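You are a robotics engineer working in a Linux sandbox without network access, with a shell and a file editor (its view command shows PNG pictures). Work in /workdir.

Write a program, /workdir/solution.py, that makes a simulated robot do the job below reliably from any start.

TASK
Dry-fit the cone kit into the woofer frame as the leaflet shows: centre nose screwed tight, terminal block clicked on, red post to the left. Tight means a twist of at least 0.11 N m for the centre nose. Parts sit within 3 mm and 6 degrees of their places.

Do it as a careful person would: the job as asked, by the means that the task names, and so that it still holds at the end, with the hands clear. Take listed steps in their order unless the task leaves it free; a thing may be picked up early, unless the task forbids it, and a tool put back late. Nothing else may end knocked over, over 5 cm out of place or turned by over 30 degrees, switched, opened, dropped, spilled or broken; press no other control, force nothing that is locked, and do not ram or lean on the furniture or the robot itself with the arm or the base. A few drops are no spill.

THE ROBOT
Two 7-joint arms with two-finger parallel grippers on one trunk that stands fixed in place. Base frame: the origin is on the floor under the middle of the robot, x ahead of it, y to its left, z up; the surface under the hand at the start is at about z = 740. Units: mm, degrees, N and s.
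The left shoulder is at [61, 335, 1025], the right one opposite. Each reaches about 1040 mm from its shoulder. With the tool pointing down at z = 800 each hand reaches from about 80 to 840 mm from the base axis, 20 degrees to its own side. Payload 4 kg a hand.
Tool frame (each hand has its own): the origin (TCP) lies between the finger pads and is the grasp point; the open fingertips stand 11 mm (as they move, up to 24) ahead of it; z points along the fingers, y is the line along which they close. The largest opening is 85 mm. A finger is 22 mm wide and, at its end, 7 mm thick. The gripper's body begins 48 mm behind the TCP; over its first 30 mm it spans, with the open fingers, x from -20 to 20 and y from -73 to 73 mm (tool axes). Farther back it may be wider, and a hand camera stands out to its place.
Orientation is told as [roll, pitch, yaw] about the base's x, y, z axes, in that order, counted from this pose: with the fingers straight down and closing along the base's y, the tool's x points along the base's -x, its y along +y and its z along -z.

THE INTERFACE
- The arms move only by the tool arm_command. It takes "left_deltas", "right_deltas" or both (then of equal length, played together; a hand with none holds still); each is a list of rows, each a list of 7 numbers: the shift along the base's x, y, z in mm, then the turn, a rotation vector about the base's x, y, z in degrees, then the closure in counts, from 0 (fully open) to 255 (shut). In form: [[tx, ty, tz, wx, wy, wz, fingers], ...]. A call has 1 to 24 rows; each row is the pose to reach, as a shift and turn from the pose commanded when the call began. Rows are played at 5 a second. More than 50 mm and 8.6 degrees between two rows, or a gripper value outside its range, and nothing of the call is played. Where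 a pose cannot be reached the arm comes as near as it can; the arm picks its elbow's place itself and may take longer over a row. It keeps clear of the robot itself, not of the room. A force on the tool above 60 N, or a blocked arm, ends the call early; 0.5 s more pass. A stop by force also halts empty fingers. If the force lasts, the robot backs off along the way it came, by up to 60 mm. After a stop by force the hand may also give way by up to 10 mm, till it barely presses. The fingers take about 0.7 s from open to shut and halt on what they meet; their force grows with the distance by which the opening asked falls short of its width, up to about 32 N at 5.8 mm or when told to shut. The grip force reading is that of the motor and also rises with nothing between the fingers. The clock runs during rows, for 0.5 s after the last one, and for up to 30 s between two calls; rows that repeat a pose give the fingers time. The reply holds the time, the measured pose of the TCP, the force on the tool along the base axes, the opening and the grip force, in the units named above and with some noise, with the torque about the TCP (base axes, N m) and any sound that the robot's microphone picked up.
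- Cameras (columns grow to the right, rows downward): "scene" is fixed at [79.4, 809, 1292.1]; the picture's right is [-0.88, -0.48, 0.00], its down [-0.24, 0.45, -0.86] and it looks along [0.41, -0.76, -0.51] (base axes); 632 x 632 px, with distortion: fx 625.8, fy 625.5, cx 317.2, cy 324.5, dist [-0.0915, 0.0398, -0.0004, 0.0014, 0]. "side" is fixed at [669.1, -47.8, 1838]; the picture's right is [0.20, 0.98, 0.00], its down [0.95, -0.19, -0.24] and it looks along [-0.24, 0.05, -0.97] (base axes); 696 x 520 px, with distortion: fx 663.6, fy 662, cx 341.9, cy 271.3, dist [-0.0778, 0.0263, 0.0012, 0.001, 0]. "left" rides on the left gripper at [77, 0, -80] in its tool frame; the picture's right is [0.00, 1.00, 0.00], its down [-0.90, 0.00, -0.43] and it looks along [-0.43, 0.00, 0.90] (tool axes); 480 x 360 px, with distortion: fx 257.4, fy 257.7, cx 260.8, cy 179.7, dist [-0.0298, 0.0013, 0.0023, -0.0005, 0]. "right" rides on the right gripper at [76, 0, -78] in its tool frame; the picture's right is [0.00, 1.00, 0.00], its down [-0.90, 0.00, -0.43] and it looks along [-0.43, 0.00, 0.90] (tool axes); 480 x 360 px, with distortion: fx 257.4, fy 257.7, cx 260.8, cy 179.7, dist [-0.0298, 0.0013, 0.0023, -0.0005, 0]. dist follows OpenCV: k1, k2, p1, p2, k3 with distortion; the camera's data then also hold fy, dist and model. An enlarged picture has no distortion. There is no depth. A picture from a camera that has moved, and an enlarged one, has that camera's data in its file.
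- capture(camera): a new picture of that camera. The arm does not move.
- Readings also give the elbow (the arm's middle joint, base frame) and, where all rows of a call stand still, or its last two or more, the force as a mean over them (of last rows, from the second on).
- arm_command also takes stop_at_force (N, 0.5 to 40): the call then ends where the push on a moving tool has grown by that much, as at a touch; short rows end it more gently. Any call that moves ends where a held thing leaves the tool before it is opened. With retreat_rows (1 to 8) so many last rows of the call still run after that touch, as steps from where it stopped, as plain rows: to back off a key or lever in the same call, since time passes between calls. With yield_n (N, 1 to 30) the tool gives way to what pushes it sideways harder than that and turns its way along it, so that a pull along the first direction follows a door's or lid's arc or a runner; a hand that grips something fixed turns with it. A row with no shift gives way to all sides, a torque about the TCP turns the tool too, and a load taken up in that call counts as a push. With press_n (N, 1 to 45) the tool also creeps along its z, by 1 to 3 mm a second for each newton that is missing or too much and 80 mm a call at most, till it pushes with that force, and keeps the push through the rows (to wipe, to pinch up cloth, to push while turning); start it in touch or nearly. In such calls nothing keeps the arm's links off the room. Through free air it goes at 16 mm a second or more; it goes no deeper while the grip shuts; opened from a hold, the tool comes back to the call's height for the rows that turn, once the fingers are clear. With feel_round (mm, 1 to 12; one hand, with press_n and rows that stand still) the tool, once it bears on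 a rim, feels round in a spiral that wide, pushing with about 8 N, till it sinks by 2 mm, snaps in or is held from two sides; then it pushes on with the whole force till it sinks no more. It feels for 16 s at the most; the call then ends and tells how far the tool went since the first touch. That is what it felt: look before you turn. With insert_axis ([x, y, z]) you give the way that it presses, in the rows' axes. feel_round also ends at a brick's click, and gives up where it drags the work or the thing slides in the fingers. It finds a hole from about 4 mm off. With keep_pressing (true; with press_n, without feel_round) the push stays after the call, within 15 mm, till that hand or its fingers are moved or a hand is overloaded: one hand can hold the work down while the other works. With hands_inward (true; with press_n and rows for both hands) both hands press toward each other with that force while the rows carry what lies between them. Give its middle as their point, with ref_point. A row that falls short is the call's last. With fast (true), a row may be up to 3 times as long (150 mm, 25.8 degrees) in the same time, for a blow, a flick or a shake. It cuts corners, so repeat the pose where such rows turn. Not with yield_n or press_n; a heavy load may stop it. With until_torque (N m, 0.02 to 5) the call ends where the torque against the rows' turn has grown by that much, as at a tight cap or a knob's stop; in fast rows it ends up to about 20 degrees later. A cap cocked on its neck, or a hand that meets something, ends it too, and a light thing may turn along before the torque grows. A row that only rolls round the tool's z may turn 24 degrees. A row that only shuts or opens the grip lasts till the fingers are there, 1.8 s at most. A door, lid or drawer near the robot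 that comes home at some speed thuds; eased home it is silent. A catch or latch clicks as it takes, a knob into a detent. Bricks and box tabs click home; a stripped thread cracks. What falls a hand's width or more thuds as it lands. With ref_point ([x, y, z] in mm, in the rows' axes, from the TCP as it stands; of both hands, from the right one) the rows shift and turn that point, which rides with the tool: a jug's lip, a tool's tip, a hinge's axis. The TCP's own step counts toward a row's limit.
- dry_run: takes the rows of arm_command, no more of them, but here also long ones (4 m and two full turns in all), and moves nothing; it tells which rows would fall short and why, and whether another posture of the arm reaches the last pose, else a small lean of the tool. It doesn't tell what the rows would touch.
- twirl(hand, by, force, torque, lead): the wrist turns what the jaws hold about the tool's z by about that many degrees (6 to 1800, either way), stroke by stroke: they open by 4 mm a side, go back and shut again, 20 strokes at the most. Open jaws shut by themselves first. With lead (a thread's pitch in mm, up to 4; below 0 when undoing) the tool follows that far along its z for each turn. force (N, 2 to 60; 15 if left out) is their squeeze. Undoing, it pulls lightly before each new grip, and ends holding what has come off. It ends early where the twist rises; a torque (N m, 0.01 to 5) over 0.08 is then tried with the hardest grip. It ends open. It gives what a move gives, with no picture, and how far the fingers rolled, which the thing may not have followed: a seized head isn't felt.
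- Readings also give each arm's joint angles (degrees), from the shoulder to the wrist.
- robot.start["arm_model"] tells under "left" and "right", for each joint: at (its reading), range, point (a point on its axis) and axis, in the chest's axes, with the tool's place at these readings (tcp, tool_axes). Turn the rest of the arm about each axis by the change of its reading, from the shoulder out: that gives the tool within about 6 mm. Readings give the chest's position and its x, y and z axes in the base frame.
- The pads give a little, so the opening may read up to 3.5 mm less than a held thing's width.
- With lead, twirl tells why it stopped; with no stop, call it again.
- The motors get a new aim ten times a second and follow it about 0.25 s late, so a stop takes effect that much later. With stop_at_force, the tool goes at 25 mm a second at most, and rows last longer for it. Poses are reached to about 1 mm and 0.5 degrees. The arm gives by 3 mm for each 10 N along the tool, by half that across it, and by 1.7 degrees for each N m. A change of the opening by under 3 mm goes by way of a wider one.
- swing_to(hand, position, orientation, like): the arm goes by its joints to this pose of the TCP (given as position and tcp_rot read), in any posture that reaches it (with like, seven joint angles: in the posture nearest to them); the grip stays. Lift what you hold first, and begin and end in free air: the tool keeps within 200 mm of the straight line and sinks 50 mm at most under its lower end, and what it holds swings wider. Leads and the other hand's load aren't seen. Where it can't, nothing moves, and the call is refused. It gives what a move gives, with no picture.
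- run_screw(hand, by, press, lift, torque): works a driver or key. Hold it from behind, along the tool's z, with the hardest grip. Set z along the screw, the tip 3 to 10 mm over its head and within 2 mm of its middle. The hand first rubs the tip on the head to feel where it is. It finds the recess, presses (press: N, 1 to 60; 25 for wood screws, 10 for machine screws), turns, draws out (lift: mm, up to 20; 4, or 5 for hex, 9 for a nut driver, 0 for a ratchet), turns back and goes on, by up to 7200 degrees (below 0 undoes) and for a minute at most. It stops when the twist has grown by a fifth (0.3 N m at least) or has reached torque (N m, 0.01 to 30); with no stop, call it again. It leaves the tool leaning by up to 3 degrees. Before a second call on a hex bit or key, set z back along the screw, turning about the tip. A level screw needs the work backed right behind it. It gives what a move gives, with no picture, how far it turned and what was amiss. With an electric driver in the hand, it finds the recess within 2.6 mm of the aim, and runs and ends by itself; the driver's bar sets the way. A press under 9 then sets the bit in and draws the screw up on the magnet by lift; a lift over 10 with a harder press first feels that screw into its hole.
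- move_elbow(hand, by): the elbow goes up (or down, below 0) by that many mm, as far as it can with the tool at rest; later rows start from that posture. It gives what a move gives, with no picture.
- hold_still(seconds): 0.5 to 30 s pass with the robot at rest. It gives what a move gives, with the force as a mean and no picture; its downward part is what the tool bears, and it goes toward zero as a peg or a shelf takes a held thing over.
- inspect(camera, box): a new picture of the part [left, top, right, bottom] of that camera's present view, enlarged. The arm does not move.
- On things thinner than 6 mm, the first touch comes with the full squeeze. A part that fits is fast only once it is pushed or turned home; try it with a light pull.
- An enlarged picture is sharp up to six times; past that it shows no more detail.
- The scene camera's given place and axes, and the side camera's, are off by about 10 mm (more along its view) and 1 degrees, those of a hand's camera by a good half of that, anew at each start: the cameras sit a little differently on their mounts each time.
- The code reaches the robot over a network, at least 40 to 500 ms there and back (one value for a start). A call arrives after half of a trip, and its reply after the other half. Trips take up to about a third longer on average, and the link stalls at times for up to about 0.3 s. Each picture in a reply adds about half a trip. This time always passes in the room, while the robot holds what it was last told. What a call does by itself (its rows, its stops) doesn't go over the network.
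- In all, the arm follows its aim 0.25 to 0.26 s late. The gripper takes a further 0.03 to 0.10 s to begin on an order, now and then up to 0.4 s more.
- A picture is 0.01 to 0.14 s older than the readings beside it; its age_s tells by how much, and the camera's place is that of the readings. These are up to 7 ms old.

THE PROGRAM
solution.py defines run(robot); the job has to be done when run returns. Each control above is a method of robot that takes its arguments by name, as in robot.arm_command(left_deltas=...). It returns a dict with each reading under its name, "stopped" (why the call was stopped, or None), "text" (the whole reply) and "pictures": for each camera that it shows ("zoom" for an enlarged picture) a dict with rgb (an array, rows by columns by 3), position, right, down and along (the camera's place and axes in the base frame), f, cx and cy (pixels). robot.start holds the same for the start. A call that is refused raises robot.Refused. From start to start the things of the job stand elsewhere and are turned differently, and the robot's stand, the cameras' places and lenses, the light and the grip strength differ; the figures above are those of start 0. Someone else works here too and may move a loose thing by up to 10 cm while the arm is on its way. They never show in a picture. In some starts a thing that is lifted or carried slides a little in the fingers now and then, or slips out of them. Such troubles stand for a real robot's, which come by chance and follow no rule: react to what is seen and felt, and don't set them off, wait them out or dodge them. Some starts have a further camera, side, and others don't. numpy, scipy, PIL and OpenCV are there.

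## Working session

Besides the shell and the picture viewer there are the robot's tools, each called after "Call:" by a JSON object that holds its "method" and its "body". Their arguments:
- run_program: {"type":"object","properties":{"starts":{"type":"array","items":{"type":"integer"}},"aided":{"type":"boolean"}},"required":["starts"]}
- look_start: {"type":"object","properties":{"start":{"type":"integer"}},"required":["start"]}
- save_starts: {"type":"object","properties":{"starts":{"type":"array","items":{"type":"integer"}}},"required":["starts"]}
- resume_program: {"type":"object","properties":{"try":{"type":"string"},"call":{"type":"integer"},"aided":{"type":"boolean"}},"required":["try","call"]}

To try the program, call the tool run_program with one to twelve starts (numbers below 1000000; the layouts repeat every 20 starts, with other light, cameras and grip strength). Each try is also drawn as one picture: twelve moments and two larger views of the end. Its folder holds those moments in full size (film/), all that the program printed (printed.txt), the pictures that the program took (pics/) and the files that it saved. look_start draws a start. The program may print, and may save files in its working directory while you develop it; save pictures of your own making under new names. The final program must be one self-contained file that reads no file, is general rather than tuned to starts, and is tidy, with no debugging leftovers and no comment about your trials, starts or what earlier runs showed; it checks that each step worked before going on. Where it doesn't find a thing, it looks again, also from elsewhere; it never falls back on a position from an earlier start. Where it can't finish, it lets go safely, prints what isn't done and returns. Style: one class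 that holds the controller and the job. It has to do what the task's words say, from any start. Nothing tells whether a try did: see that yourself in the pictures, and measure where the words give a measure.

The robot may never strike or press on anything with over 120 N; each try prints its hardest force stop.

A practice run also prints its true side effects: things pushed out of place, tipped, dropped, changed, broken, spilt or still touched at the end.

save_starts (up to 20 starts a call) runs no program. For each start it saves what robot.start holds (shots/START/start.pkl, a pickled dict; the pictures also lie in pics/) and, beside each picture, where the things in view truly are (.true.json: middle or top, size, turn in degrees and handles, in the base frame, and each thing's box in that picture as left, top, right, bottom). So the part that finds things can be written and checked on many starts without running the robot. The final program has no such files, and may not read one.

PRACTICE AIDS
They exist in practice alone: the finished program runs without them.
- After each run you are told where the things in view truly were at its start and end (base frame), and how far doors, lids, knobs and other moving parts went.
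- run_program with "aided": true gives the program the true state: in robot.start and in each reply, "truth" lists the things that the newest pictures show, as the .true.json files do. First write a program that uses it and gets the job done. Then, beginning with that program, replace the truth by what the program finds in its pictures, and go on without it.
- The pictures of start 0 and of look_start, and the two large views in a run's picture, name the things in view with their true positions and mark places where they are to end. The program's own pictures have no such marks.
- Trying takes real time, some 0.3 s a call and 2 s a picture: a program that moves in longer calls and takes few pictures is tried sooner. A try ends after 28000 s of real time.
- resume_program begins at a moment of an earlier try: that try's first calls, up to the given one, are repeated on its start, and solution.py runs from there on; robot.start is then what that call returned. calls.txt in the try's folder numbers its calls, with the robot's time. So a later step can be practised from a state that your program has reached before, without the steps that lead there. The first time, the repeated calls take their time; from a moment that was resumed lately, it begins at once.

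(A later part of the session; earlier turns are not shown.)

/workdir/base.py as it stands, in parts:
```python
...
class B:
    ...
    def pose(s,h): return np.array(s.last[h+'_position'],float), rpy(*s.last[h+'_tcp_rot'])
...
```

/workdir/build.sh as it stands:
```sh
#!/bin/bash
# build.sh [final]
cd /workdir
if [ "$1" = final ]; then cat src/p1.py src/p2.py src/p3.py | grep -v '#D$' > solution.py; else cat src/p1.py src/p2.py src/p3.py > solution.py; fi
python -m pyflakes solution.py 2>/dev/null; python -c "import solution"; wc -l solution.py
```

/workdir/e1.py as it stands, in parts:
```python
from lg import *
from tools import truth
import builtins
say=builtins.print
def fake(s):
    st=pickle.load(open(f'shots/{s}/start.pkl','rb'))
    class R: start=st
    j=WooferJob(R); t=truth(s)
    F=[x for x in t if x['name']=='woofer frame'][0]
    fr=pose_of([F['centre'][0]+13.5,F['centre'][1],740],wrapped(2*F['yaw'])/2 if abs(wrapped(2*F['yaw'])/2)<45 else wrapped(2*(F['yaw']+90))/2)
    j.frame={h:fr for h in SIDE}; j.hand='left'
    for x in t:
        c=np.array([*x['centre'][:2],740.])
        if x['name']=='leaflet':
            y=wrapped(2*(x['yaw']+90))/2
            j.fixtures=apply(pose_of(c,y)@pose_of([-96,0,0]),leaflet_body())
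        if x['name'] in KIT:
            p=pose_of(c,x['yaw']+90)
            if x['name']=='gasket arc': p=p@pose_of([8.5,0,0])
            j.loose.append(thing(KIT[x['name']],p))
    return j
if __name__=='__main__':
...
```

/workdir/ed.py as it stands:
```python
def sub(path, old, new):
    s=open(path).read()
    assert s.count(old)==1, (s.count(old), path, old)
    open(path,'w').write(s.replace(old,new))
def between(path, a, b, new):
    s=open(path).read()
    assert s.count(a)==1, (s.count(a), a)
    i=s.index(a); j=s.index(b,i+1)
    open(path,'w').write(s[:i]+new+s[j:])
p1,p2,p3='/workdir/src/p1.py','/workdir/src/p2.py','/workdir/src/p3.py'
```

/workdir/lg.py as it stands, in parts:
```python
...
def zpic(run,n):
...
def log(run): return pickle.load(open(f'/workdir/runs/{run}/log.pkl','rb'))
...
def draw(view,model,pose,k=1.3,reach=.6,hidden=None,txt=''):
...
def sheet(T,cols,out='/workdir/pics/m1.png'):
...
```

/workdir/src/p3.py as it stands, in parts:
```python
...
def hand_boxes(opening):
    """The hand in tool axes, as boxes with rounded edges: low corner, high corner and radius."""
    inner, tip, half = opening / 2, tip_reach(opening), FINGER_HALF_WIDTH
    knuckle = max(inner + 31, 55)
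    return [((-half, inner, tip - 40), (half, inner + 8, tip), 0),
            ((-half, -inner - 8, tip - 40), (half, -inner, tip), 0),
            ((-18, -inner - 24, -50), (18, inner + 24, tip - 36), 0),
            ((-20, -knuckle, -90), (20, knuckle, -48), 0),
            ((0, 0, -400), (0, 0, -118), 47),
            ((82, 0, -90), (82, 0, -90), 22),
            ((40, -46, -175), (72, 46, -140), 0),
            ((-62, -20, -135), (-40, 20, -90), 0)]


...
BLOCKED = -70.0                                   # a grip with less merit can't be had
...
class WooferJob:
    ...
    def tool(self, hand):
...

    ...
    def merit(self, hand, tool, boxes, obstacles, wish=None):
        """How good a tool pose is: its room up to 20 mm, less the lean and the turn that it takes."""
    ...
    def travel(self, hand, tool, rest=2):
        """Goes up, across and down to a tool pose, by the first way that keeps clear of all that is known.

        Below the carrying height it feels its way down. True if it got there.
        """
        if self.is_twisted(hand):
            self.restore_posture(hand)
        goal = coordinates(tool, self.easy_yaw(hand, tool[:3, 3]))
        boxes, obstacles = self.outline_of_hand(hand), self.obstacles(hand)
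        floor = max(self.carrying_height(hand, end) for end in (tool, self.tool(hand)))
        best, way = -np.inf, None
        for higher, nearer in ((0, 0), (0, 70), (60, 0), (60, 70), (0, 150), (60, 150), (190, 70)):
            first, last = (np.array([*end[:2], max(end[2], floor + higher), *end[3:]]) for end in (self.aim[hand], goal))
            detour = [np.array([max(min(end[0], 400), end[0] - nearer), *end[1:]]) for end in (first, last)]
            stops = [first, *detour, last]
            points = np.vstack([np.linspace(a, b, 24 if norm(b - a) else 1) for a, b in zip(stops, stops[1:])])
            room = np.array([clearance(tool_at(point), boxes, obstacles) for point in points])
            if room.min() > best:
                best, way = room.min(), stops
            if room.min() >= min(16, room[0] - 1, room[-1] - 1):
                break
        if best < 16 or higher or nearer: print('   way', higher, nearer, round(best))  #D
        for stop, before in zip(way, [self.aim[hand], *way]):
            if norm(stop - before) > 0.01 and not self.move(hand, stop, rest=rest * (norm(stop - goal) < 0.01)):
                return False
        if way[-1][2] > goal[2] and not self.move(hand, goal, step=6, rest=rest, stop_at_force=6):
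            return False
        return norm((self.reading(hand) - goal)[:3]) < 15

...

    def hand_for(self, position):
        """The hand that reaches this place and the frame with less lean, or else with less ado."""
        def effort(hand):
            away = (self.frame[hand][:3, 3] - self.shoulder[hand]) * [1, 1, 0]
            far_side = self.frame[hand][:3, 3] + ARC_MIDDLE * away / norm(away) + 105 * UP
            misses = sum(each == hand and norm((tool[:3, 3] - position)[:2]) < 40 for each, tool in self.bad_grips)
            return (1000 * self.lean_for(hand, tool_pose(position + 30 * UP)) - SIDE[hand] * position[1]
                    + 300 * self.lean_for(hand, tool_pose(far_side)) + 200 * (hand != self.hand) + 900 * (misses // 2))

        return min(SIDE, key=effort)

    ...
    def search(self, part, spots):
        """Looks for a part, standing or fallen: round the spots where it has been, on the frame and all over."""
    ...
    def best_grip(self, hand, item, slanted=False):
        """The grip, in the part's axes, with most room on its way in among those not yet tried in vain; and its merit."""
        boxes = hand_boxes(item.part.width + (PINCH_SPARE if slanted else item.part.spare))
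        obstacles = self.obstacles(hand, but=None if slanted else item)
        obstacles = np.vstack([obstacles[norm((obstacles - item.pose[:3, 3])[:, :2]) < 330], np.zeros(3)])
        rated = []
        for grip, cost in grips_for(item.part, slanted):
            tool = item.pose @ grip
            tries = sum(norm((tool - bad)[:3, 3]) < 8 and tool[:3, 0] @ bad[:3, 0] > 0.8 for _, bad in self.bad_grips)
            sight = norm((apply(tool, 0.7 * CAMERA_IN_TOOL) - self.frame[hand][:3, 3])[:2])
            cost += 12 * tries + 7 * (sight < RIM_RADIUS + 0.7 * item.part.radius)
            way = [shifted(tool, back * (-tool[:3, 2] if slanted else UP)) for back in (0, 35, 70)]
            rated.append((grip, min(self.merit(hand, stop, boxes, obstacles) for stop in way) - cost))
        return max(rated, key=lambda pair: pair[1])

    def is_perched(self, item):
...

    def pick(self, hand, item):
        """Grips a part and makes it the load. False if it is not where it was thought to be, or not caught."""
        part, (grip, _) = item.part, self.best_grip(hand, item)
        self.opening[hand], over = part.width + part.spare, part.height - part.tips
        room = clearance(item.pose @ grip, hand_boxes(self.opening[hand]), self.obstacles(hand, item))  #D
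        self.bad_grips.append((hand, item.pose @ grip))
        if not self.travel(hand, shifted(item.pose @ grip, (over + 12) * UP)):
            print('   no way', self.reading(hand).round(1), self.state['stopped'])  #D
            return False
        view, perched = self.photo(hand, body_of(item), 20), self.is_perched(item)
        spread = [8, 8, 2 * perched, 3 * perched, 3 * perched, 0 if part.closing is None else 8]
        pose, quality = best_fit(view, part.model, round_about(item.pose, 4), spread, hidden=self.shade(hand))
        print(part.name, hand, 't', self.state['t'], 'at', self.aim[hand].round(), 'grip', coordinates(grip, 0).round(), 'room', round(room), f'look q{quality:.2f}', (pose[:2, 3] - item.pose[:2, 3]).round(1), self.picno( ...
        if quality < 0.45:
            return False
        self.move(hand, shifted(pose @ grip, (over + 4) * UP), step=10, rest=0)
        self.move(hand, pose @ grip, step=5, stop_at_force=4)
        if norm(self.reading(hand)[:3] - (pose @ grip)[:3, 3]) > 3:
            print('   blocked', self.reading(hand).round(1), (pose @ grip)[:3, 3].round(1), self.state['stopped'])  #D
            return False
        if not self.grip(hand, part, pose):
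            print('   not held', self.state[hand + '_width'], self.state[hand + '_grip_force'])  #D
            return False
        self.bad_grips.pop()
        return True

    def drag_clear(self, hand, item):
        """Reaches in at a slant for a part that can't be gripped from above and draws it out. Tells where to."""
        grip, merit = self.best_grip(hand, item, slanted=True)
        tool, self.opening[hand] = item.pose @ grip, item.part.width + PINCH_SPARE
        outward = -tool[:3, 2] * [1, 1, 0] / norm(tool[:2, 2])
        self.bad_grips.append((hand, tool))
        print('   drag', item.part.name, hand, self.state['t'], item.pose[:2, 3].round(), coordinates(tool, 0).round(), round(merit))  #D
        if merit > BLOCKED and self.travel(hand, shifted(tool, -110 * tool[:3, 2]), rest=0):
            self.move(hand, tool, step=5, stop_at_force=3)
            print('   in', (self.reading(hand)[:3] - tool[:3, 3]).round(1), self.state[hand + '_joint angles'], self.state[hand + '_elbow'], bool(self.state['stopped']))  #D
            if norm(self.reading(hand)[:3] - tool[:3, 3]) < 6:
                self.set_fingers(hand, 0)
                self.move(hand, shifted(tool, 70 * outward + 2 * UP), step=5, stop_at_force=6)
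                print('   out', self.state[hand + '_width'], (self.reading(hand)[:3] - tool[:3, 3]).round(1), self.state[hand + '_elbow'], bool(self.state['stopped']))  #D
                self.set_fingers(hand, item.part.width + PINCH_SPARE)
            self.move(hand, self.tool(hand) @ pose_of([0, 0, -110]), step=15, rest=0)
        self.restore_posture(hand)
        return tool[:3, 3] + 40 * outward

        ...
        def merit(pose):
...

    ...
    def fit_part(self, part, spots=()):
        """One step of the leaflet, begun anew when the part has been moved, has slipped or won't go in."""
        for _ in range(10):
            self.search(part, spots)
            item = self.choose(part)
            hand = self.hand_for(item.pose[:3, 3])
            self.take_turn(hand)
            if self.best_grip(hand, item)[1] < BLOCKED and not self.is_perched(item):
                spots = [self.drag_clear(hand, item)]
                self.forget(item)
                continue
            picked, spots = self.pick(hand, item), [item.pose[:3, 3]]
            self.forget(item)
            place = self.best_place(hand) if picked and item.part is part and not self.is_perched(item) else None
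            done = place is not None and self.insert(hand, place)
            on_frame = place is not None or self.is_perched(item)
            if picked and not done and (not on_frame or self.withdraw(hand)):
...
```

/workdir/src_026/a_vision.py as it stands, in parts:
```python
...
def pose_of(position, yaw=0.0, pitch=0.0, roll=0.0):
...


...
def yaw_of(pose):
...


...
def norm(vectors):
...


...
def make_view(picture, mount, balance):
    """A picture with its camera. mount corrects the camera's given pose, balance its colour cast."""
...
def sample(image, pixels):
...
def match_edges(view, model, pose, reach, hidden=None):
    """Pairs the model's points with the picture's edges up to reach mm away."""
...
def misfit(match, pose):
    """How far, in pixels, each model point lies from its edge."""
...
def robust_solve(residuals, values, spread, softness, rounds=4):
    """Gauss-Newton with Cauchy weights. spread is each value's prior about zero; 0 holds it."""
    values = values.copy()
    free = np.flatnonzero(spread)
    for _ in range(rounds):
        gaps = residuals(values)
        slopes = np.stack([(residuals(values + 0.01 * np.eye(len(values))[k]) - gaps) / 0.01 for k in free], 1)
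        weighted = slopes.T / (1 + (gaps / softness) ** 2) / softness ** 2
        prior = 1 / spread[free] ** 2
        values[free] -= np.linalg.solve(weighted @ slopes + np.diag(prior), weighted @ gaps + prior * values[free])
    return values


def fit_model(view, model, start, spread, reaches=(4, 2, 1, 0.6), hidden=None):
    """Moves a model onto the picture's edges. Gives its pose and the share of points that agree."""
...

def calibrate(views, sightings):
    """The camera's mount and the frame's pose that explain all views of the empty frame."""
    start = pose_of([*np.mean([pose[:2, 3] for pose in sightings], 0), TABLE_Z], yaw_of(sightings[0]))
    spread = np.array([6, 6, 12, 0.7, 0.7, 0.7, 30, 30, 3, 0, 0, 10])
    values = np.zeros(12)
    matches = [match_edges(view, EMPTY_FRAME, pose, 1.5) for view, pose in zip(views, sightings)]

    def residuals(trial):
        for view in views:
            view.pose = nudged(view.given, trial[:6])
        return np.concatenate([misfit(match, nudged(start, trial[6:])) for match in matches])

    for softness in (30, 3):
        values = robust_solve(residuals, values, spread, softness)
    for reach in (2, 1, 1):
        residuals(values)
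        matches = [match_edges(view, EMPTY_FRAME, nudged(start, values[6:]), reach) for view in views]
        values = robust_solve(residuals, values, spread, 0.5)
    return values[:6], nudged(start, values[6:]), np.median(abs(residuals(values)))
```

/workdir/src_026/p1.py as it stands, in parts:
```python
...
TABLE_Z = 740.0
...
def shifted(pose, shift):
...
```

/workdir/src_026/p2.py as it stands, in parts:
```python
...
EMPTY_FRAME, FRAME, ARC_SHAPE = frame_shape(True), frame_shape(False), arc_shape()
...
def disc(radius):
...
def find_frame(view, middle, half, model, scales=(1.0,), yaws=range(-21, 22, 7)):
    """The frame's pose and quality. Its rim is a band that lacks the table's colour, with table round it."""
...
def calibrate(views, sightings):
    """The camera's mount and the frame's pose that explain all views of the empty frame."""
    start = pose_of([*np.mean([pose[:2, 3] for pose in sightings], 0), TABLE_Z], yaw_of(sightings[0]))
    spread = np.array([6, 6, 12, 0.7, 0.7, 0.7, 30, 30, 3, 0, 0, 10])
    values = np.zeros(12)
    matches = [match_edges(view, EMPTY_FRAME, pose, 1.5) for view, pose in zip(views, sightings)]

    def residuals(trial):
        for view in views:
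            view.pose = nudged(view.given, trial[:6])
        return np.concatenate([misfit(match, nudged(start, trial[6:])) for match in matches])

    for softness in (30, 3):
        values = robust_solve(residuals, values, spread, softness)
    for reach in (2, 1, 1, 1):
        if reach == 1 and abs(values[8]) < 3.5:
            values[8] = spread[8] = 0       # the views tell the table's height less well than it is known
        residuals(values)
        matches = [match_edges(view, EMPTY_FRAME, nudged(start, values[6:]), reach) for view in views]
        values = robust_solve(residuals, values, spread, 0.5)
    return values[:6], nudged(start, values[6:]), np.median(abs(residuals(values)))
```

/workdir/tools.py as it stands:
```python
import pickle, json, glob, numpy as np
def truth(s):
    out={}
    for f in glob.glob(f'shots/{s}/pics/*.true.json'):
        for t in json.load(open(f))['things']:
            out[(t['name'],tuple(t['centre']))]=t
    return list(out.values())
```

View /workdir/pics/m1.png

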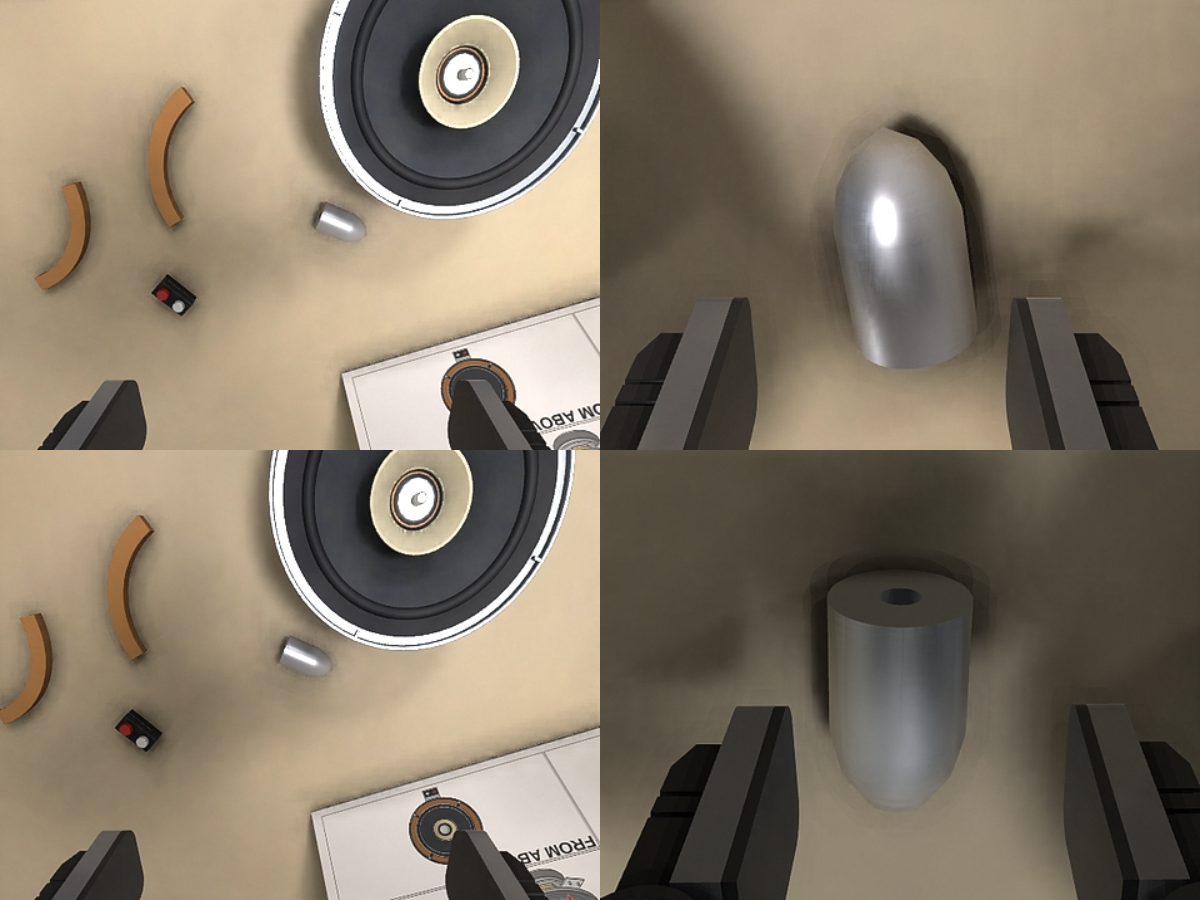

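```bash
cd /workdir && for s in 217 209 214 210 212 219; do echo "--- $s"; grep -B7 -A3 "=> [^(]\|=> (False\|=> (True, False" runs/028_start$s/dbg.txt | cut -c1-190; done
```

```text
--- 217
   lower [0.1, -0.1, 0.1, 12.0] 25.6 
   check voice  q0.88 [-0.2  0.6] -0.0 True frame q0.92 [-0.5  0.2] 0.2 #21
   => (True, True) 128.5 [] [-501.  146.]
spider ring left t 139.7 at [387. 222. 787.  90.   0.  -0.] grip [ 0.  0. 28. 90.  0.  0.] room 66 look q0.88 [-0.5 -0.1] #22
   squeeze 3.0 31.7 7.5   STOP left 145.6 [387.3 222.2 875.3  90.1   0.1  -0.2] 29.4 stopped in row 5 (left hand): the held thing left the tool; the commanded pose is now the measured one th
   check spider q0.18 [-0.8  0.8] -0.0 True frame q0.56 [ 0.4 -0.9] 0.2 #23
   check spider q0.14 [-3.1 -0.9] -0.0 True frame q0.91 [-0.6  0.2] 0.4 #24
   => (False, False) 158.7 [] [-501.  146.]
   search spider ring [387. 221. 740.] [(array([385., 224.]), 0, 0, 0.98)] #25
spider ring left t 174.9 at [385. 224. 787.  30.   0.  -0.] grip [ 0.  0. 28. 30.  0.  0.] room 74 look q0.90 [-0.6  0.1] #26
   squeeze 3.0 32.0 9.8   squeeze 7.5 32.0 27.3   hand 32.0 q0.83 [ 0.3 -0.1] 0.0 [] #27
--- 209
   lower [0.0, 0.0, 0.3, 35.8] 32.6 
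   check spider q0.54 [ 0.1 -0.8] -0.0 True frame q0.80 [0.2 0.3] 0.2 #25
   => (True, True) 164.8 [] [-437.  155.]
woofer cone left t 171.2 at [489. 245. 805.  90.  -0.   0.] grip [ 0.  0. 34. 90.  0.  0.] room 30 look q0.79 [-0.6 -0.6] #26
   squeeze 3.0 32.8 6.8   STOP left 179.2 [479.4  77.4 879.   90.2  -0.3   0.1] 30.1 stopped in row 7 (left hand): the held thing left the tool; the commanded pose is now the measured one th
   check woofer q0.15 [2.7 0.5] -0.0 True frame q0.80 [0.  0.1] 0.3 #27
   check woofer q0.00 [0. 0.] -0.0 True frame q0.90 [-0.   0.2] 0.1 #28
   => (False, False) 191.4 [] [-437.  155.]
   search woofer cone [489. 245. 740.] [(array([489., 228.]), 0, 0, 1.0)] #29
woofer cone left t 206.8 at [489. 228. 805.  45.   0.   0.] grip [ 0.  0. 34. 45.  0.  0.] room 39 look q1.00 [-0.5 -0.1] #30
   squeeze 3.0 33.0 8.4   squeeze 7.5 33.0 20.3   hand 33.0 q0.88 [-0.2  0.1] 0.0 [] #31
--- 214
   frame q0.76 [-0.  -0.2] -0.5 yaw -1 #52
   probe [0. 0.] [-0.5, 0.6, -0.1, 75.2] 13.0 
   lip [1.8, -1.0, -0.1, 76.4] [-0.3, -0.4, 0.0] True   eased [0.3, -0.6, -0.2, 76.8] [0.3, -0.1, 0.2]
   ELBOW right 643.2 [ 363.3 -136.6 1241.2] 20 [344.2, -120.2, 1256.4] [ 1.  -0.2  0.3  0.2 -0.1 -0. ] None
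   check gasket q0.80 [-0.1 -1.3] -0.8 True frame q0.65 [0.3 0.3] -0.4 #53
   => (True, True) 647.1 [] [-375.  143.]
terminal block right t 657.5 at [ 673. -365.  796. -109.   -0.   -0.] grip [   0.    0.   28. -180.    0.    0.] room 125 look q0.00 [0. 0.] #54
   => MISSED 659.9 [] [-375.  143.]
   search terminal block [ 672. -365.  740.] [(array([ 749., -384.]), 56, 0, 0.94)] #55
terminal block right t 675.1 at [ 749. -384.  796. -124.   -0.   -0.] grip [   0.    0.   28. -180.    0.    0.] room 113 look q0.98 [-0.  -0.7] #56
   squeeze 3.0 32.0 7.7   squeeze 7.5 32.0 20.1   hand 32.0 q0.89 [-0.6  0.7] -0.2 [] #57
--- 210
   squeeze 3.0 13.5 7.9   squeeze 7.5 13.5 22.3   hand 13.5 q0.93 [-0.5  0.7] 0.8 [] #47
   frame q0.67 [ 0.2 -0.5] 0.0 yaw -180 #48
   probe [0. 0.] [-0.7, 0.7, 0.0, 75.4] 13.5 
   lip [0.2, 1.9, 0.2, 76.5] [-0.1, -0.8, -0.6] True   eased [-0.9, 0.3, 0.2, 76.4] [0.4, -0.6, 0.9]
   check gasket q0.89 [-0.4  0.3] 0.7 True frame q0.92 [0.3 0.3] 0.2 #49
   => (True, True) 622.8 [] [-461.  149.]
gasket arc right t 632.7 at [ 457. -234.  786.  -51.   -0.    0.] grip [  0.   0.  29. -90.   0.   0.] room 60 look q0.00 [0. 0.] #50
   => MISSED 635.4 [] [-461.  149.]
   search gasket arc [ 457. -234.  740.] [(array([ 478., -174.]), 37, 0, 1.0)] #51
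gasket arc right t 653.2 at [ 486. -187.  786. -245.   -0.    0.] grip [ -2. -15.  29.  78.   0.   0.] room 35 look q0.98 [-1.2  0.3] #52
   squeeze 3.0 12.8 8.6   squeeze 7.5 12.8 21.6   hand 12.8 q1.00 [-1.2 -0.3] 0.2 [] #53
--- 212
   squeeze 3.0 32.9 11.2   squeeze 7.5 32.9 27.0   hand 32.9 q0.78 [-0.3  1.3] 0.0 [] #23
   frame q0.88 [ 0.  -0.2] 0.1 yaw 90 #24
   probe [0. 0.] [0.2, 0.2, -0.2, 64.5] 32.9 
   lower [0.5, -0.2, -0.2, 36.2] 32.9 
   check spider q0.68 [ 0.4 -0.6] 0.0 True frame q0.91 [0.2 0. ] 0.1 #25
   => (True, True) 158.8 [] [-487.  144.]
woofer cone left t 167.2 at [550. 321. 805.  90.  -0.   0.] grip [ 0.  0. 34. 90.  0.  0.] room 128 look q0.17 [3.8 2.9] #26
   => MISSED 169.1 [] [-487.  144.]
   search woofer cone [550. 321. 740.] [(array([473., 368.]), 0, 0, 0.92)] #27
woofer cone left t 177.9 at [472. 368. 805.  45.   0.   0.] grip [ 0.  0. 34. 45.  0.  0.] room 204 look q1.00 [-1.   0.1] #28
   squeeze 3.0 32.7 10.1   squeeze 7.5 32.7 26.0   hand 32.7 q0.91 [-0.1  1.1] -0.0 [] #29
--- 219
   check treble q0.97 [0.1 0.7] -0.0 True frame q0.63 [ 0.  -0.1] 0.2 #33
   => (True, True) 275.4 [] [-398.  151.]
centre nose right t 287.8 at [ 617. -220.  817.  -90.   -0.    0.] grip [  0.   0.  39. -90.   0.   0.] room 28 look q0.89 [ 1.  -0.6] #34
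   squeeze 3.0 22.9 9.5   squeeze 7.5 22.9 30.5   hand 22.9 q0.86 [ 2.2 -0.8] -0.0 [] #35
   frame q0.90 [0.4 0.4] -0.3 yaw -90 #36
   set down [319. 162. 740.] 0.0 [array([  1.,  -2.,  39., -90.,  -0.,   0.])] 306.5
   down 318.5 [ 0.   0.2  2.3 -0.  -0.   0.1] [62.4, 49.3, 0.7, 82.2, -0.4, 48.6, 28.1] 22.9 stopped in row 8 (right hand): the force on the tool changed
   => MOVED 325.1 [] [-398.  151.]
   search centre nose [319. 160. 782.] [(array([320., 160.]), 0, 0, 0.64)] #38
centre nose left t 341.4 at [320. 160. 817.  15.   0.   0.] grip [ 0.  0. 39. 15.  0.  0.] room 43 look q0.75 [0.5 0.6] #39
   squeeze 3.0 23.0 8.9   squeeze 7.5 23.0 31.1   hand 23.0 q0.91 [0.4 0. ] 0.0 [] #40
```

```bash
cd /workdir && python - <<'E'
from ed import *
between(p2,'def calibrate(views, sightings):','    matches = [match_edges(view, EMPTY_FRAME, pose, 1.5)','''def calibrate(views, sightings):
    """The camera's mount and the frame's pose that explain all views of the empty frame; and the misfit left."""
    start = pose_of([*np.mean([pose[:2, 3] for pose in sightings], 0), TABLE_Z], yaw_of(sightings[0]))
    spread = np.array([6, 6, 12, 0.7, 0.7, 0.7, 30, 30, 0, 0, 0, 10])
    values = np.zeros(12)
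''')
sub(p2,'''        if reach == 1 and abs(values[8]) < 3.5:
            values[8] = spread[8] = 0       # the views tell the table's height less well than it is known
        residuals(values)
''','''        residuals(values)
''')
E
cat > t_cal2.py <<'E'
from lg import *
import builtins,re,os
from multiprocessing import Pool
say=builtins.print
def one(r):
    L=log(r); f=f'runs/{r}/dbg.txt'
    txt=open(f if os.path.exists(f) else f'runs/{r}/printed.txt').read()
    M=re.findall(r'MOUNT (\w+) (\[.*?\]) FRAME (\[.*?\]) (\S+) (\S+)',txt); out=[]
    for k,(h,m,fr,yaw,err) in enumerate(M[:2]):
        b=[e['balance'] for e in L if e['hand']==h]
        if not b: continue
        V=[];S=[]
        for n in range(8+5*k,13+5*k):
            v=make_view(zpic(r,n),np.zeros(6),b[0]); p,q=find_frame(v,np.array([*eval(fr)[:2],740.])+[4,-3,0],36,EMPTY_FRAME,np.arange(0.86,1.15,0.04))
            if q>.3: V.append(v);S.append(p)
        mo,F,e=calibrate(V,S)
        out.append(f"{h[0]} {len(V)} d{abs(mo-eval(m))[:3].max():.1f} {(F[:2,3]-eval(fr)[:2]).round(1)} yaw {yaw_of(F):.2f} e {err}>{e:.3f}")
    return r+' '+' | '.join(out)
R=[os.path.basename(r) for r in sorted(glob.glob('runs/02[268]_*'))]
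for o in Pool(4).map(one,R): say(o)
E
nproc; python t_cal2.py
```

```text
2
022_start40 r 5 d0.0 [0. 0.] yaw 0.19 e 0.212>0.213 | l 5 d0.0 [0. 0.] yaw 0.03 e 0.204>0.204
022_start41 r 5 d0.0 [-0.  0.] yaw -0.01 e 0.243>0.242 | l 5 d0.0 [0. 0.] yaw 0.11 e 0.248>0.248
022_start42 r 5 d0.0 [-0.  0.] yaw -0.02 e 0.264>0.264 | l 5 d0.0 [-0. -0.] yaw 0.14 e 0.202>0.201
022_start43 r 5 d0.0 [ 0. -0.] yaw 0.03 e 0.37>0.375 | l 5 d0.0 [0. 0.] yaw 0.29 e 0.303>0.303
022_start44 r 5 d0.0 [ 0. -0.] yaw -0.13 e 0.217>0.215 | l 5 d0.0 [0. 0.] yaw 0.08 e 0.291>0.292
022_start45 r 5 d0.0 [ 0. -0.] yaw -0.04 e 0.294>0.294 | l 5 d0.0 [ 0. -0.] yaw 0.11 e 0.311>0.312
022_start46 r 5 d0.0 [-0. -0.] yaw 0.06 e 0.243>0.243 | l 5 d0.0 [ 0. -0.] yaw 0.25 e 0.285>0.282
022_start47 r 5 d0.1 [ 0. -0.] yaw 0.08 e 0.274>0.263 | l 5 d0.0 [ 0. -0.] yaw 0.02 e 0.281>0.279
026_start42 r 5 d0.0 [ 0. -0.] yaw 0.03 e 0.212>0.212 | l 5 d0.0 [0. 0.] yaw 0.10 e 0.222>0.223
026_start48 r 5 d0.0 [0. 0.] yaw -0.13 e 0.265>0.265 | l 5 d0.0 [-0.  0.] yaw 0.11 e 0.233>0.227
026_start51 r 5 d0.0 [ 0. -0.] yaw -0.12 e 0.249>0.249 | l 5 d0.0 [0. 0.] yaw 0.13 e 0.206>0.206
026_start55 r 5 d0.0 [0. 0.] yaw 0.04 e 0.24>0.237 | l 5 d0.0 [-0.  0.] yaw 0.11 e 0.225>0.224
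026_start57 r 5 d0.0 [-0.  0.] yaw -0.00 e 0.304>0.302 | l 5 d0.0 [-0. -0.] yaw 0.20 e 0.267>0.265
026_start65 r 5 d0.0 [-0.  0.] yaw 0.21 e 0.19>0.192 | l 5 d0.0 [-0. -0.] yaw 0.16 e 0.254>0.258
028_start208 r 5 d0.0 [0. 0.] yaw -0.04 e 0.223>0.223 | l 5 d0.0 [ 0. -0.] yaw 0.05 e 0.212>0.210
028_start209 r 5 d0.0 [-0.  0.] yaw 0.04 e 0.227>0.228 | l 5 d0.0 [-0. -0.] yaw 0.12 e 0.251>0.252
028_start210 r 5 d0.0 [-0.  0.] yaw -0.04 e 0.273>0.276 | l 5 d0.0 [-0.  0.] yaw 0.25 e 0.294>0.296
028_start211 r 5 d0.0 [0. 0.] yaw -0.01 e 0.232>0.235 | l 5 d0.0 [-0. -0.] yaw 0.16 e 0.26>0.258
028_start212 r 5 d0.0 [-0.  0.] yaw -0.02 e 0.188>0.188 | l 5 d0.0 [0. 0.] yaw 0.04 e 0.261>0.263
028_start213 r 5 d0.0 [-0. -0.] yaw 0.09 e 0.23>0.236 | l 5 d0.0 [-0.  0.] yaw 0.18 e 0.243>0.244
028_start214 r 5 d0.0 [0. 0.] yaw 0.03 e 0.203>0.203 | l 5 d0.0 [ 0. -0.] yaw 0.12 e 0.28>0.273
028_start215 r 5 d0.0 [-0. -0.] yaw 0.01 e 0.202>0.204 | l 5 d0.0 [0. 0.] yaw 0.16 e 0.256>0.257
028_start216 l 5 d2.9 [1.6 0.6] yaw 0.19 e 0.465>0.381
028_start217 r 5 d0.0 [ 0. -0.] yaw -0.03 e 0.256>0.263 | l 5 d0.1 [-0.  0.] yaw 0.32 e 0.314>0.327
028_start218 r 5 d0.1 [0. 0.] yaw 0.14 e 0.232>0.226 | l 5 d0.1 [ 0. -0.] yaw 0.11 e 0.306>0.307
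028_start219 r 5 d0.0 [-0.  0.] yaw 0.04 e 0.256>0.257 | l 5 d0.1 [ 0. -0.] yaw 0.22 e 0.31>0.285
```

```bash
cd /workdir && cat > e2.py <<'E'
from lg import *
import builtins
say=builtins.print
r='028_start216'; L=log(r); b=[e['balance'] for e in L if e['hand']=='left'][0]
V=[];S=[]
for n in range(13,18):
    d=zpic(r,n); v=make_view(d,np.zeros(6),b); p,q=find_frame(v,np.array([530,10,740.]),36,EMPTY_FRAME,np.arange(0.86,1.15,0.04)); V.append(v);S.append(p); say(n,d.get('age_s'),p[:3,3],yaw_of(p),q)
mo,F,e=calibrate(V,S); say(mo,F[:3,3],e)
T=[]
for v in V:
    m=match_edges(v,EMPTY_FRAME,F,1); g=misfit(m,F)
    p,q=fit_model(v,EMPTY_FRAME,F,[3,3,3,0,0,1],(1.5,1,.6))
    say(np.median(abs(g)),m.scale,p[:3,3]-F[:3,3],yaw_of(p),q)
    T.append(draw(v,EMPTY_FRAME,F,k=1.1))
sheet(T,3)
E
python e2.py; grep -n "" runs/028_start216/calls.txt | sed -n 36,56p | cut -c1-200
```

```text
13 0.04 [530.81  10.7  723.47] -0.7027884172436832 0.5821917808219178
14 0.035 [529.15   6.91 724.84] -0.04064553967169299 0.7157534246575342
15 0.038 [529.3   11.39 722.91] -0.28400542871823253 0.8458904109589042
16 0.027 [524.85   7.96 721.17] -0.7190620561845751 0.7602739726027398
17 0.021 [529.88  11.37 723.42] -0.2837787864640278 0.5308219178082192
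[ -1.68   5.07 -15.63  -0.23   0.41  -0.32] [530.73  10.56 740.  ] 0.3698813524365042
0.48645170266983573 1.0963867637406073 [-0.97  0.16  1.53] 0.14299582900892774 0.6438356164383562
0.4146564482121098 1.0217126613596663 [0.56 0.25 0.75] 0.4308387862358555 0.6678082191780822
0.2659495985792844 1.086236262673874 [0.12 0.06 0.08] 0.2284931353531769 0.8458904109589042
0.340415088726404 1.0398538510010924 [-0.01  0.02  0.36] 0.18494112525019094 0.6883561643835616
0.4932203990609297 0.9820023244068039 [ 0.38 -0.07  0.12] 0.1521750283652028 0.5616438356164384
36:36 69.6 s arm_command
37:37 69.8 s inspect
38:38 74.8 s arm_command
39:39 75.0 s inspect
40:40 78.9 s arm_command
41:41 79.1 s inspect
42:42 83.7 s arm_command
43:43 83.9 s inspect
44:44 100.5 s arm_command
45:45 102.6 s arm_command
46:46 102.8 s inspect
47:47 104.0 s arm_command
48:48 106.1 s arm_command
49:49 107.8 s arm_command
50:50 109.6 s arm_command
51:51 111.5 s arm_command
52:52 113.5 s arm_command
53:53 114.6 s arm_command
54:54 114.8 s inspect
55:55 115.3 s inspect
56:56 116.9 s arm_command
```

View /workdir/pics/m1.png

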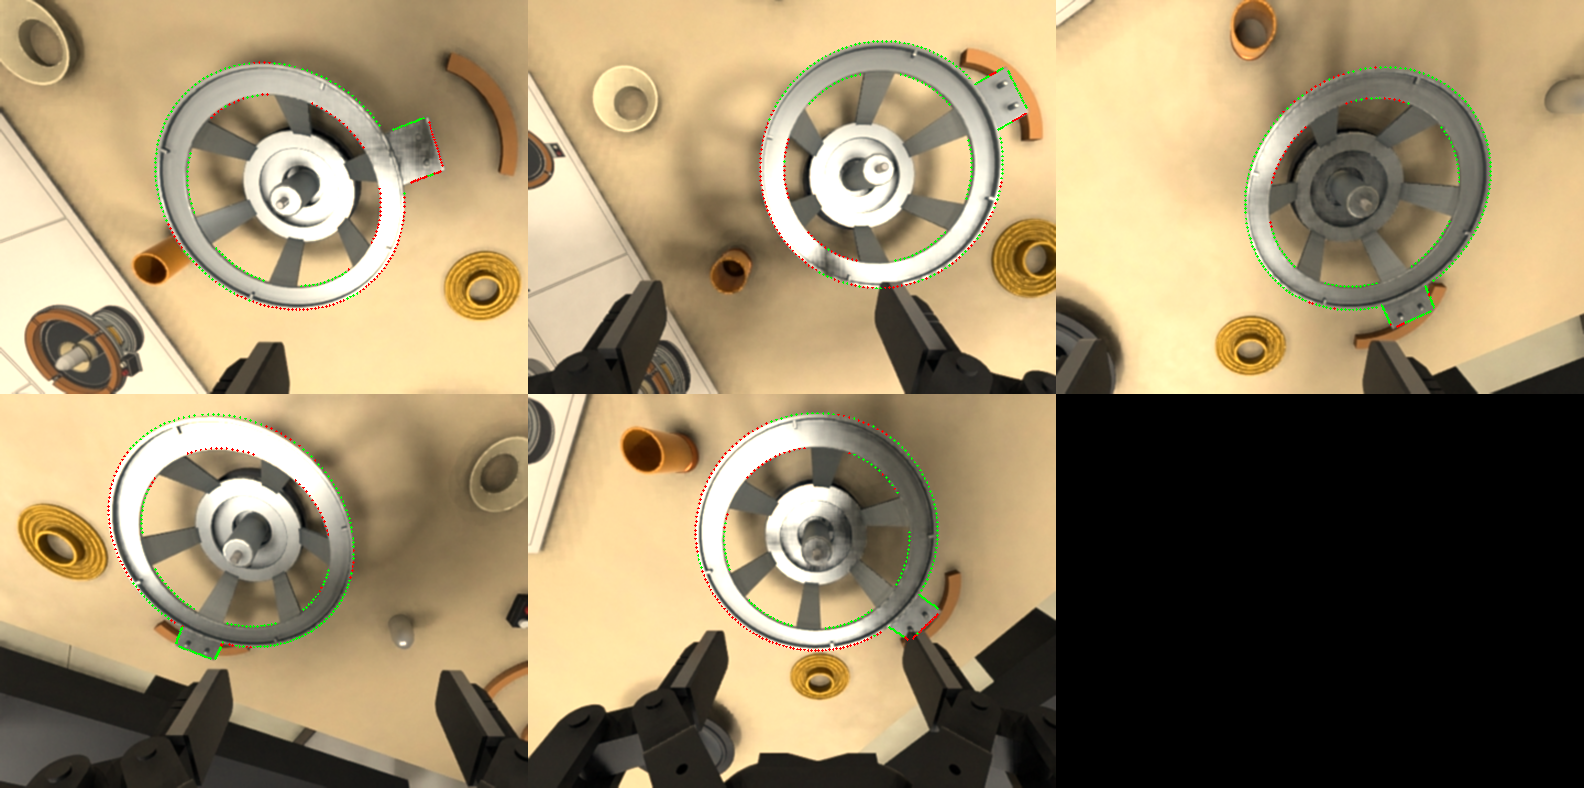

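```bash
cd /workdir && cat > t_cal3.py <<'E'
from lg import *
import builtins,re,os
from multiprocessing import Pool
say=builtins.print
me=match_edges; MODE=[0]
def match_edges(view,model,pose,reach,hidden=None):
    m=me(view,model,pose,reach,hidden)
    if m is None or not MODE[0]: return m
    g=sample(view.glare,m.pixels[None])[0]>0.01
    if (~g).sum()<60: return m
    for k in ('points','normals','found','pixels'): setattr(m,k,getattr(m,k)[~g])
    return m
def one(r):
    L=log(r); f=f'runs/{r}/dbg.txt'
    txt=open(f if os.path.exists(f) else f'runs/{r}/printed.txt').read()
    M=re.findall(r'MOUNT (\w+) (\[.*?\]) FRAME (\[.*?\]) (\S+) (\S+)',txt); out=[]
    for k,(h,m,fr,yaw,err) in enumerate(M[:2]):
        b=[e['balance'] for e in L if e['hand']==h] or [np.ones(3)]
        row=[]
        for MODE[0] in (0,1):
            V=[];S=[];Q=[]
            for n in range(8+5*k,13+5*k):
                d=zpic(r,n); v=make_view(d,np.zeros(6),b[0]); v.glare=np.float32(cv2.dilate(np.uint8(d['rgb'].min(2)>240),disc(3)))
                p,q=find_frame(v,np.array([*eval(fr)[:2],740.])+[4,-3,0],36,EMPTY_FRAME,np.arange(0.86,1.15,0.04)); Q.append(q)
                if q>.3: V.append(v);S.append(p)
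            mo,F,e=calibrate(V,S)
            row+=[*(F[:2,3]-np.round(F[:2,3],-1)),yaw_of(F),e,min(Q),mo[2]]
        out.append([k,*row])
    return out
R=[os.path.basename(r) for r in sorted(glob.glob('runs/02[268]_*'))]
A=np.array([x for o in Pool(2).map(one,R) for x in o])
for k in (0,1):
    B=A[A[:,0]==k,1:]; say(k,'mean',B.mean(0)); say('   sd',B.std(0)); say('  max',abs(B).max(0), B.min(0)[[4,10]])
say(A[np.argsort(-A[:,4])[:6]])
E
python t_cal3.py
```

```text
0 mean [-0.14 -0.    0.02  0.25  0.72 -1.63 -0.14 -0.    0.02  0.25  0.72 -1.63]
   sd [0.77 0.57 0.08 0.04 0.12 6.68 0.77 0.57 0.08 0.04 0.12 6.68]
  max [ 1.27  1.07  0.21  0.37  0.89 13.36  1.27  1.07  0.21  0.37  0.89 13.36] [0.41 0.41]
1 mean [ 0.01  0.24  0.14  0.26  0.74 -1.86  0.01  0.24  0.14  0.26  0.74 -1.86]
   sd [0.88 0.83 0.08 0.04 0.1  7.59 0.88 0.83 0.08 0.04 0.1  7.59]
  max [ 1.58  1.74  0.32  0.38  0.92 19.67  1.58  1.74  0.32  0.38  0.92 19.67] [0.53 0.53]
[[  1.     0.59   0.67   0.19   0.38   0.64 -15.78   0.59   0.67   0.19   0.38   0.64 -15.78]
 [  0.    -0.62   0.56   0.03   0.37   0.54   7.01  -0.62   0.56   0.03   0.37   0.54   7.01]
 [  1.    -1.11  -0.06   0.32   0.33   0.62 -10.23  -1.11  -0.06   0.32   0.33   0.62 -10.23]
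 [  1.    -0.53   1.42   0.11   0.31   0.66  -1.81  -0.53   1.42   0.11   0.31   0.66  -1.81]
 [  1.     0.84  -0.41   0.11   0.31   0.64  -3.     0.84  -0.41   0.11   0.31   0.64  -3.  ]
 [  1.    -0.85  -0.82   0.29   0.3    0.61  -3.38  -0.85  -0.82   0.29   0.3    0.61  -3.38]]
```

```bash
cd /workdir && sed -i 's/^def one(r):/import lg; lg.match_edges=match_edges\ndef one(r):/' t_cal3.py && python t_cal3.py
```

```text
0 mean [-0.14 -0.    0.02  0.25  0.72 -1.63 -0.14 -0.01  0.01  0.22  0.76 -1.65]
   sd [0.77 0.57 0.08 0.04 0.12 6.68 0.77 0.57 0.08 0.04 0.1  6.68]
  max [ 1.27  1.07  0.21  0.37  0.89 13.36  1.3   1.09  0.18  0.36  0.89 13.38] [0.41 0.41]
1 mean [ 0.01  0.24  0.14  0.26  0.74 -1.86  0.01  0.22  0.13  0.25  0.76 -1.88]
   sd [0.88 0.83 0.08 0.04 0.1  7.59 0.88 0.83 0.07 0.04 0.07 7.58]
  max [ 1.58  1.74  0.32  0.38  0.92 19.67  1.58  1.69  0.29  0.33  0.92 19.68] [0.53 0.63]
[[  1.     0.59   0.67   0.19   0.38   0.64 -15.78   0.66   0.61   0.19   0.33   0.64 -15.69]
 [  0.    -0.62   0.56   0.03   0.37   0.54   7.01  -0.63   0.6    0.02   0.36   0.56   6.98]
 [  1.    -1.11  -0.06   0.32   0.33   0.62 -10.23  -1.05  -0.17   0.28   0.29   0.63 -10.21]
 [  1.    -0.53   1.42   0.11   0.31   0.66  -1.81  -0.53   1.42   0.11   0.31   0.66  -1.81]
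 [  1.     0.84  -0.41   0.11   0.31   0.64  -3.     0.84  -0.41   0.11   0.31   0.64  -3.  ]
 [  1.    -0.85  -0.82   0.29   0.3    0.61  -3.38  -0.84  -0.82   0.29   0.3    0.7   -3.37]]
```

```bash
cd /workdir && python - <<'E'
from ed import *
between(p3,'    knuckle = max(inner + 31, 55)\n','            ((0, 0, -400), (0, 0, -118), 47),','''    link, knuckle = inner + 31, max(inner + 31, 67)
    return [((-half, inner, tip - 40), (half, inner + 8, tip), 0),
            ((-half, -inner - 8, tip - 40), (half, -inner, tip), 0),
            ((-18, -inner - 22, -50), (18, inner + 22, tip - 36), 0),
            ((-18, -link, -50), (18, link, tip - 44), 0),
            ((-18, -(link + knuckle) / 2, -60), (18, (link + knuckle) / 2, -36), 0),
            ((-20, -knuckle, -90), (20, knuckle, -50), 0),
''')
sub(p3,'''            misses = sum(each == hand and norm((tool[:3, 3] - position)[:2]) < 40 for each, tool in self.bad_grips)
''','''            misses = self.misses_at(position).count(hand)
''')
sub(p3,'''    def hand_for(self, position):''','''    def misses_at(self, position):
        """The hand of each grip that was tried in vain near this place."""
        return [hand for hand, tool in self.bad_grips if norm((tool[:3, 3] - position)[:2]) < 40]

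    def hand_for(self, position):''')
sub(p3,'''            if self.best_grip(hand, item)[1] < BLOCKED and not self.is_perched(item):
''','''            if self.is_hemmed_in(hand, item):
''')
sub(p3,'''    def pick(self, hand, item):''','''    def is_hemmed_in(self, hand, item):
        """Whether a part can be reached at a slant but not from above, by the room there is or by the misses."""
        blocked = self.best_grip(hand, item)[1] < BLOCKED or len(self.misses_at(item.pose[:3, 3])) % 3 == 2
        return blocked and not self.is_perched(item) and self.best_grip(hand, item, slanted=True)[1] > BLOCKED

    def pick(self, hand, item):''')
sub(p3,'''        grip, merit = self.best_grip(hand, item, slanted=True)
''','''        grip, merit = self.best_grip(hand, item, slanted=True)  #D
        grip, _ = self.best_grip(hand, item, slanted=True)
''')
sub(p3,"if merit > BLOCKED and self.travel(hand, shifted(tool, -110","if self.travel(hand, shifted(tool, -110")
sub(p3,'''        """The grip, in the part's axes, with most room on its way in among those not yet tried in vain; and its merit."""''','''        """The grip, in the part's axes, that has most room on its way in and has not failed yet; and its merit."""''')
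sub(p3,'''        for _ in range(10):
            self.search(part, spots)''','''        for _ in range(14):
            self.search(part, spots)''')
sub(p3,'''            first, last = (np.array([*end[:2], max(end[2], floor + higher), *end[3:]]) for end in (self.aim[hand], goal))
''','''            first, last = (np.array([*end[:2], max(end[2], floor + higher), *end[3:]])
                           for end in (self.aim[hand], goal))
''')
E
python e1.py
```

```text
0 l19 l20 l20 l20 r19 r19 r19 r19 r19 r19
1 l20 l20 l20 l20 r20 r19 r18 r19 r19 r19
2 l20 l20 l20 l20 r17 r19 r18 l19 l10 r19
3 l20 l20 l20 r17 r20 r20 r18 r19 r19 r17
4 l20 r20 l20 l18 r20 r19 r18 r19 r20 r18
5 l20 l20 l20 r20 r20 r19 r19 r18 r11 r18
6 l20 r20 l20 r20 r19 r19 r19 r19 r8 r19
7 l20 l20 l20 r20 r20 r19 r20 r19 r15 r19
8 l20 l20 l20 l19 r20 r19 r19 r15 l9 r20
9 l20 l20 l20 l20 r19 r18 r20 r19 r9 r18
10 l10 l20 l20 r20 r20 r19 r19 r19 r20 r18
11 l19 l20 l20 r20 r18 r19 r19 r20 l19 r19
12 l20 l20 l20 r20 r20 r19 r19 r18 l19 r19
13 l20 l20 l20 r19 r20 r19 r18 r19 r16 r18
14 l20 l20 l20 r20 r20 r17 r19 r18 r19 r19
15 l20 l20 l20 r18 r19 r19 r19 r18 r18 r19
16 l18 l20 l20 r20 r20 r18 r18 r18 r-9* r19
17 r19 l20 l20 l20 r20 r19 r19 r19 r8 r19
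18 l20 l19 l20 r20 r20 r19 r19 r18 r13 r19
19 l20 l20 l20 l20 r20 r20 r19 r18 r19 r18
```

```bash
cd /workdir && ./build.sh
```

```text
1538 solution.py
```

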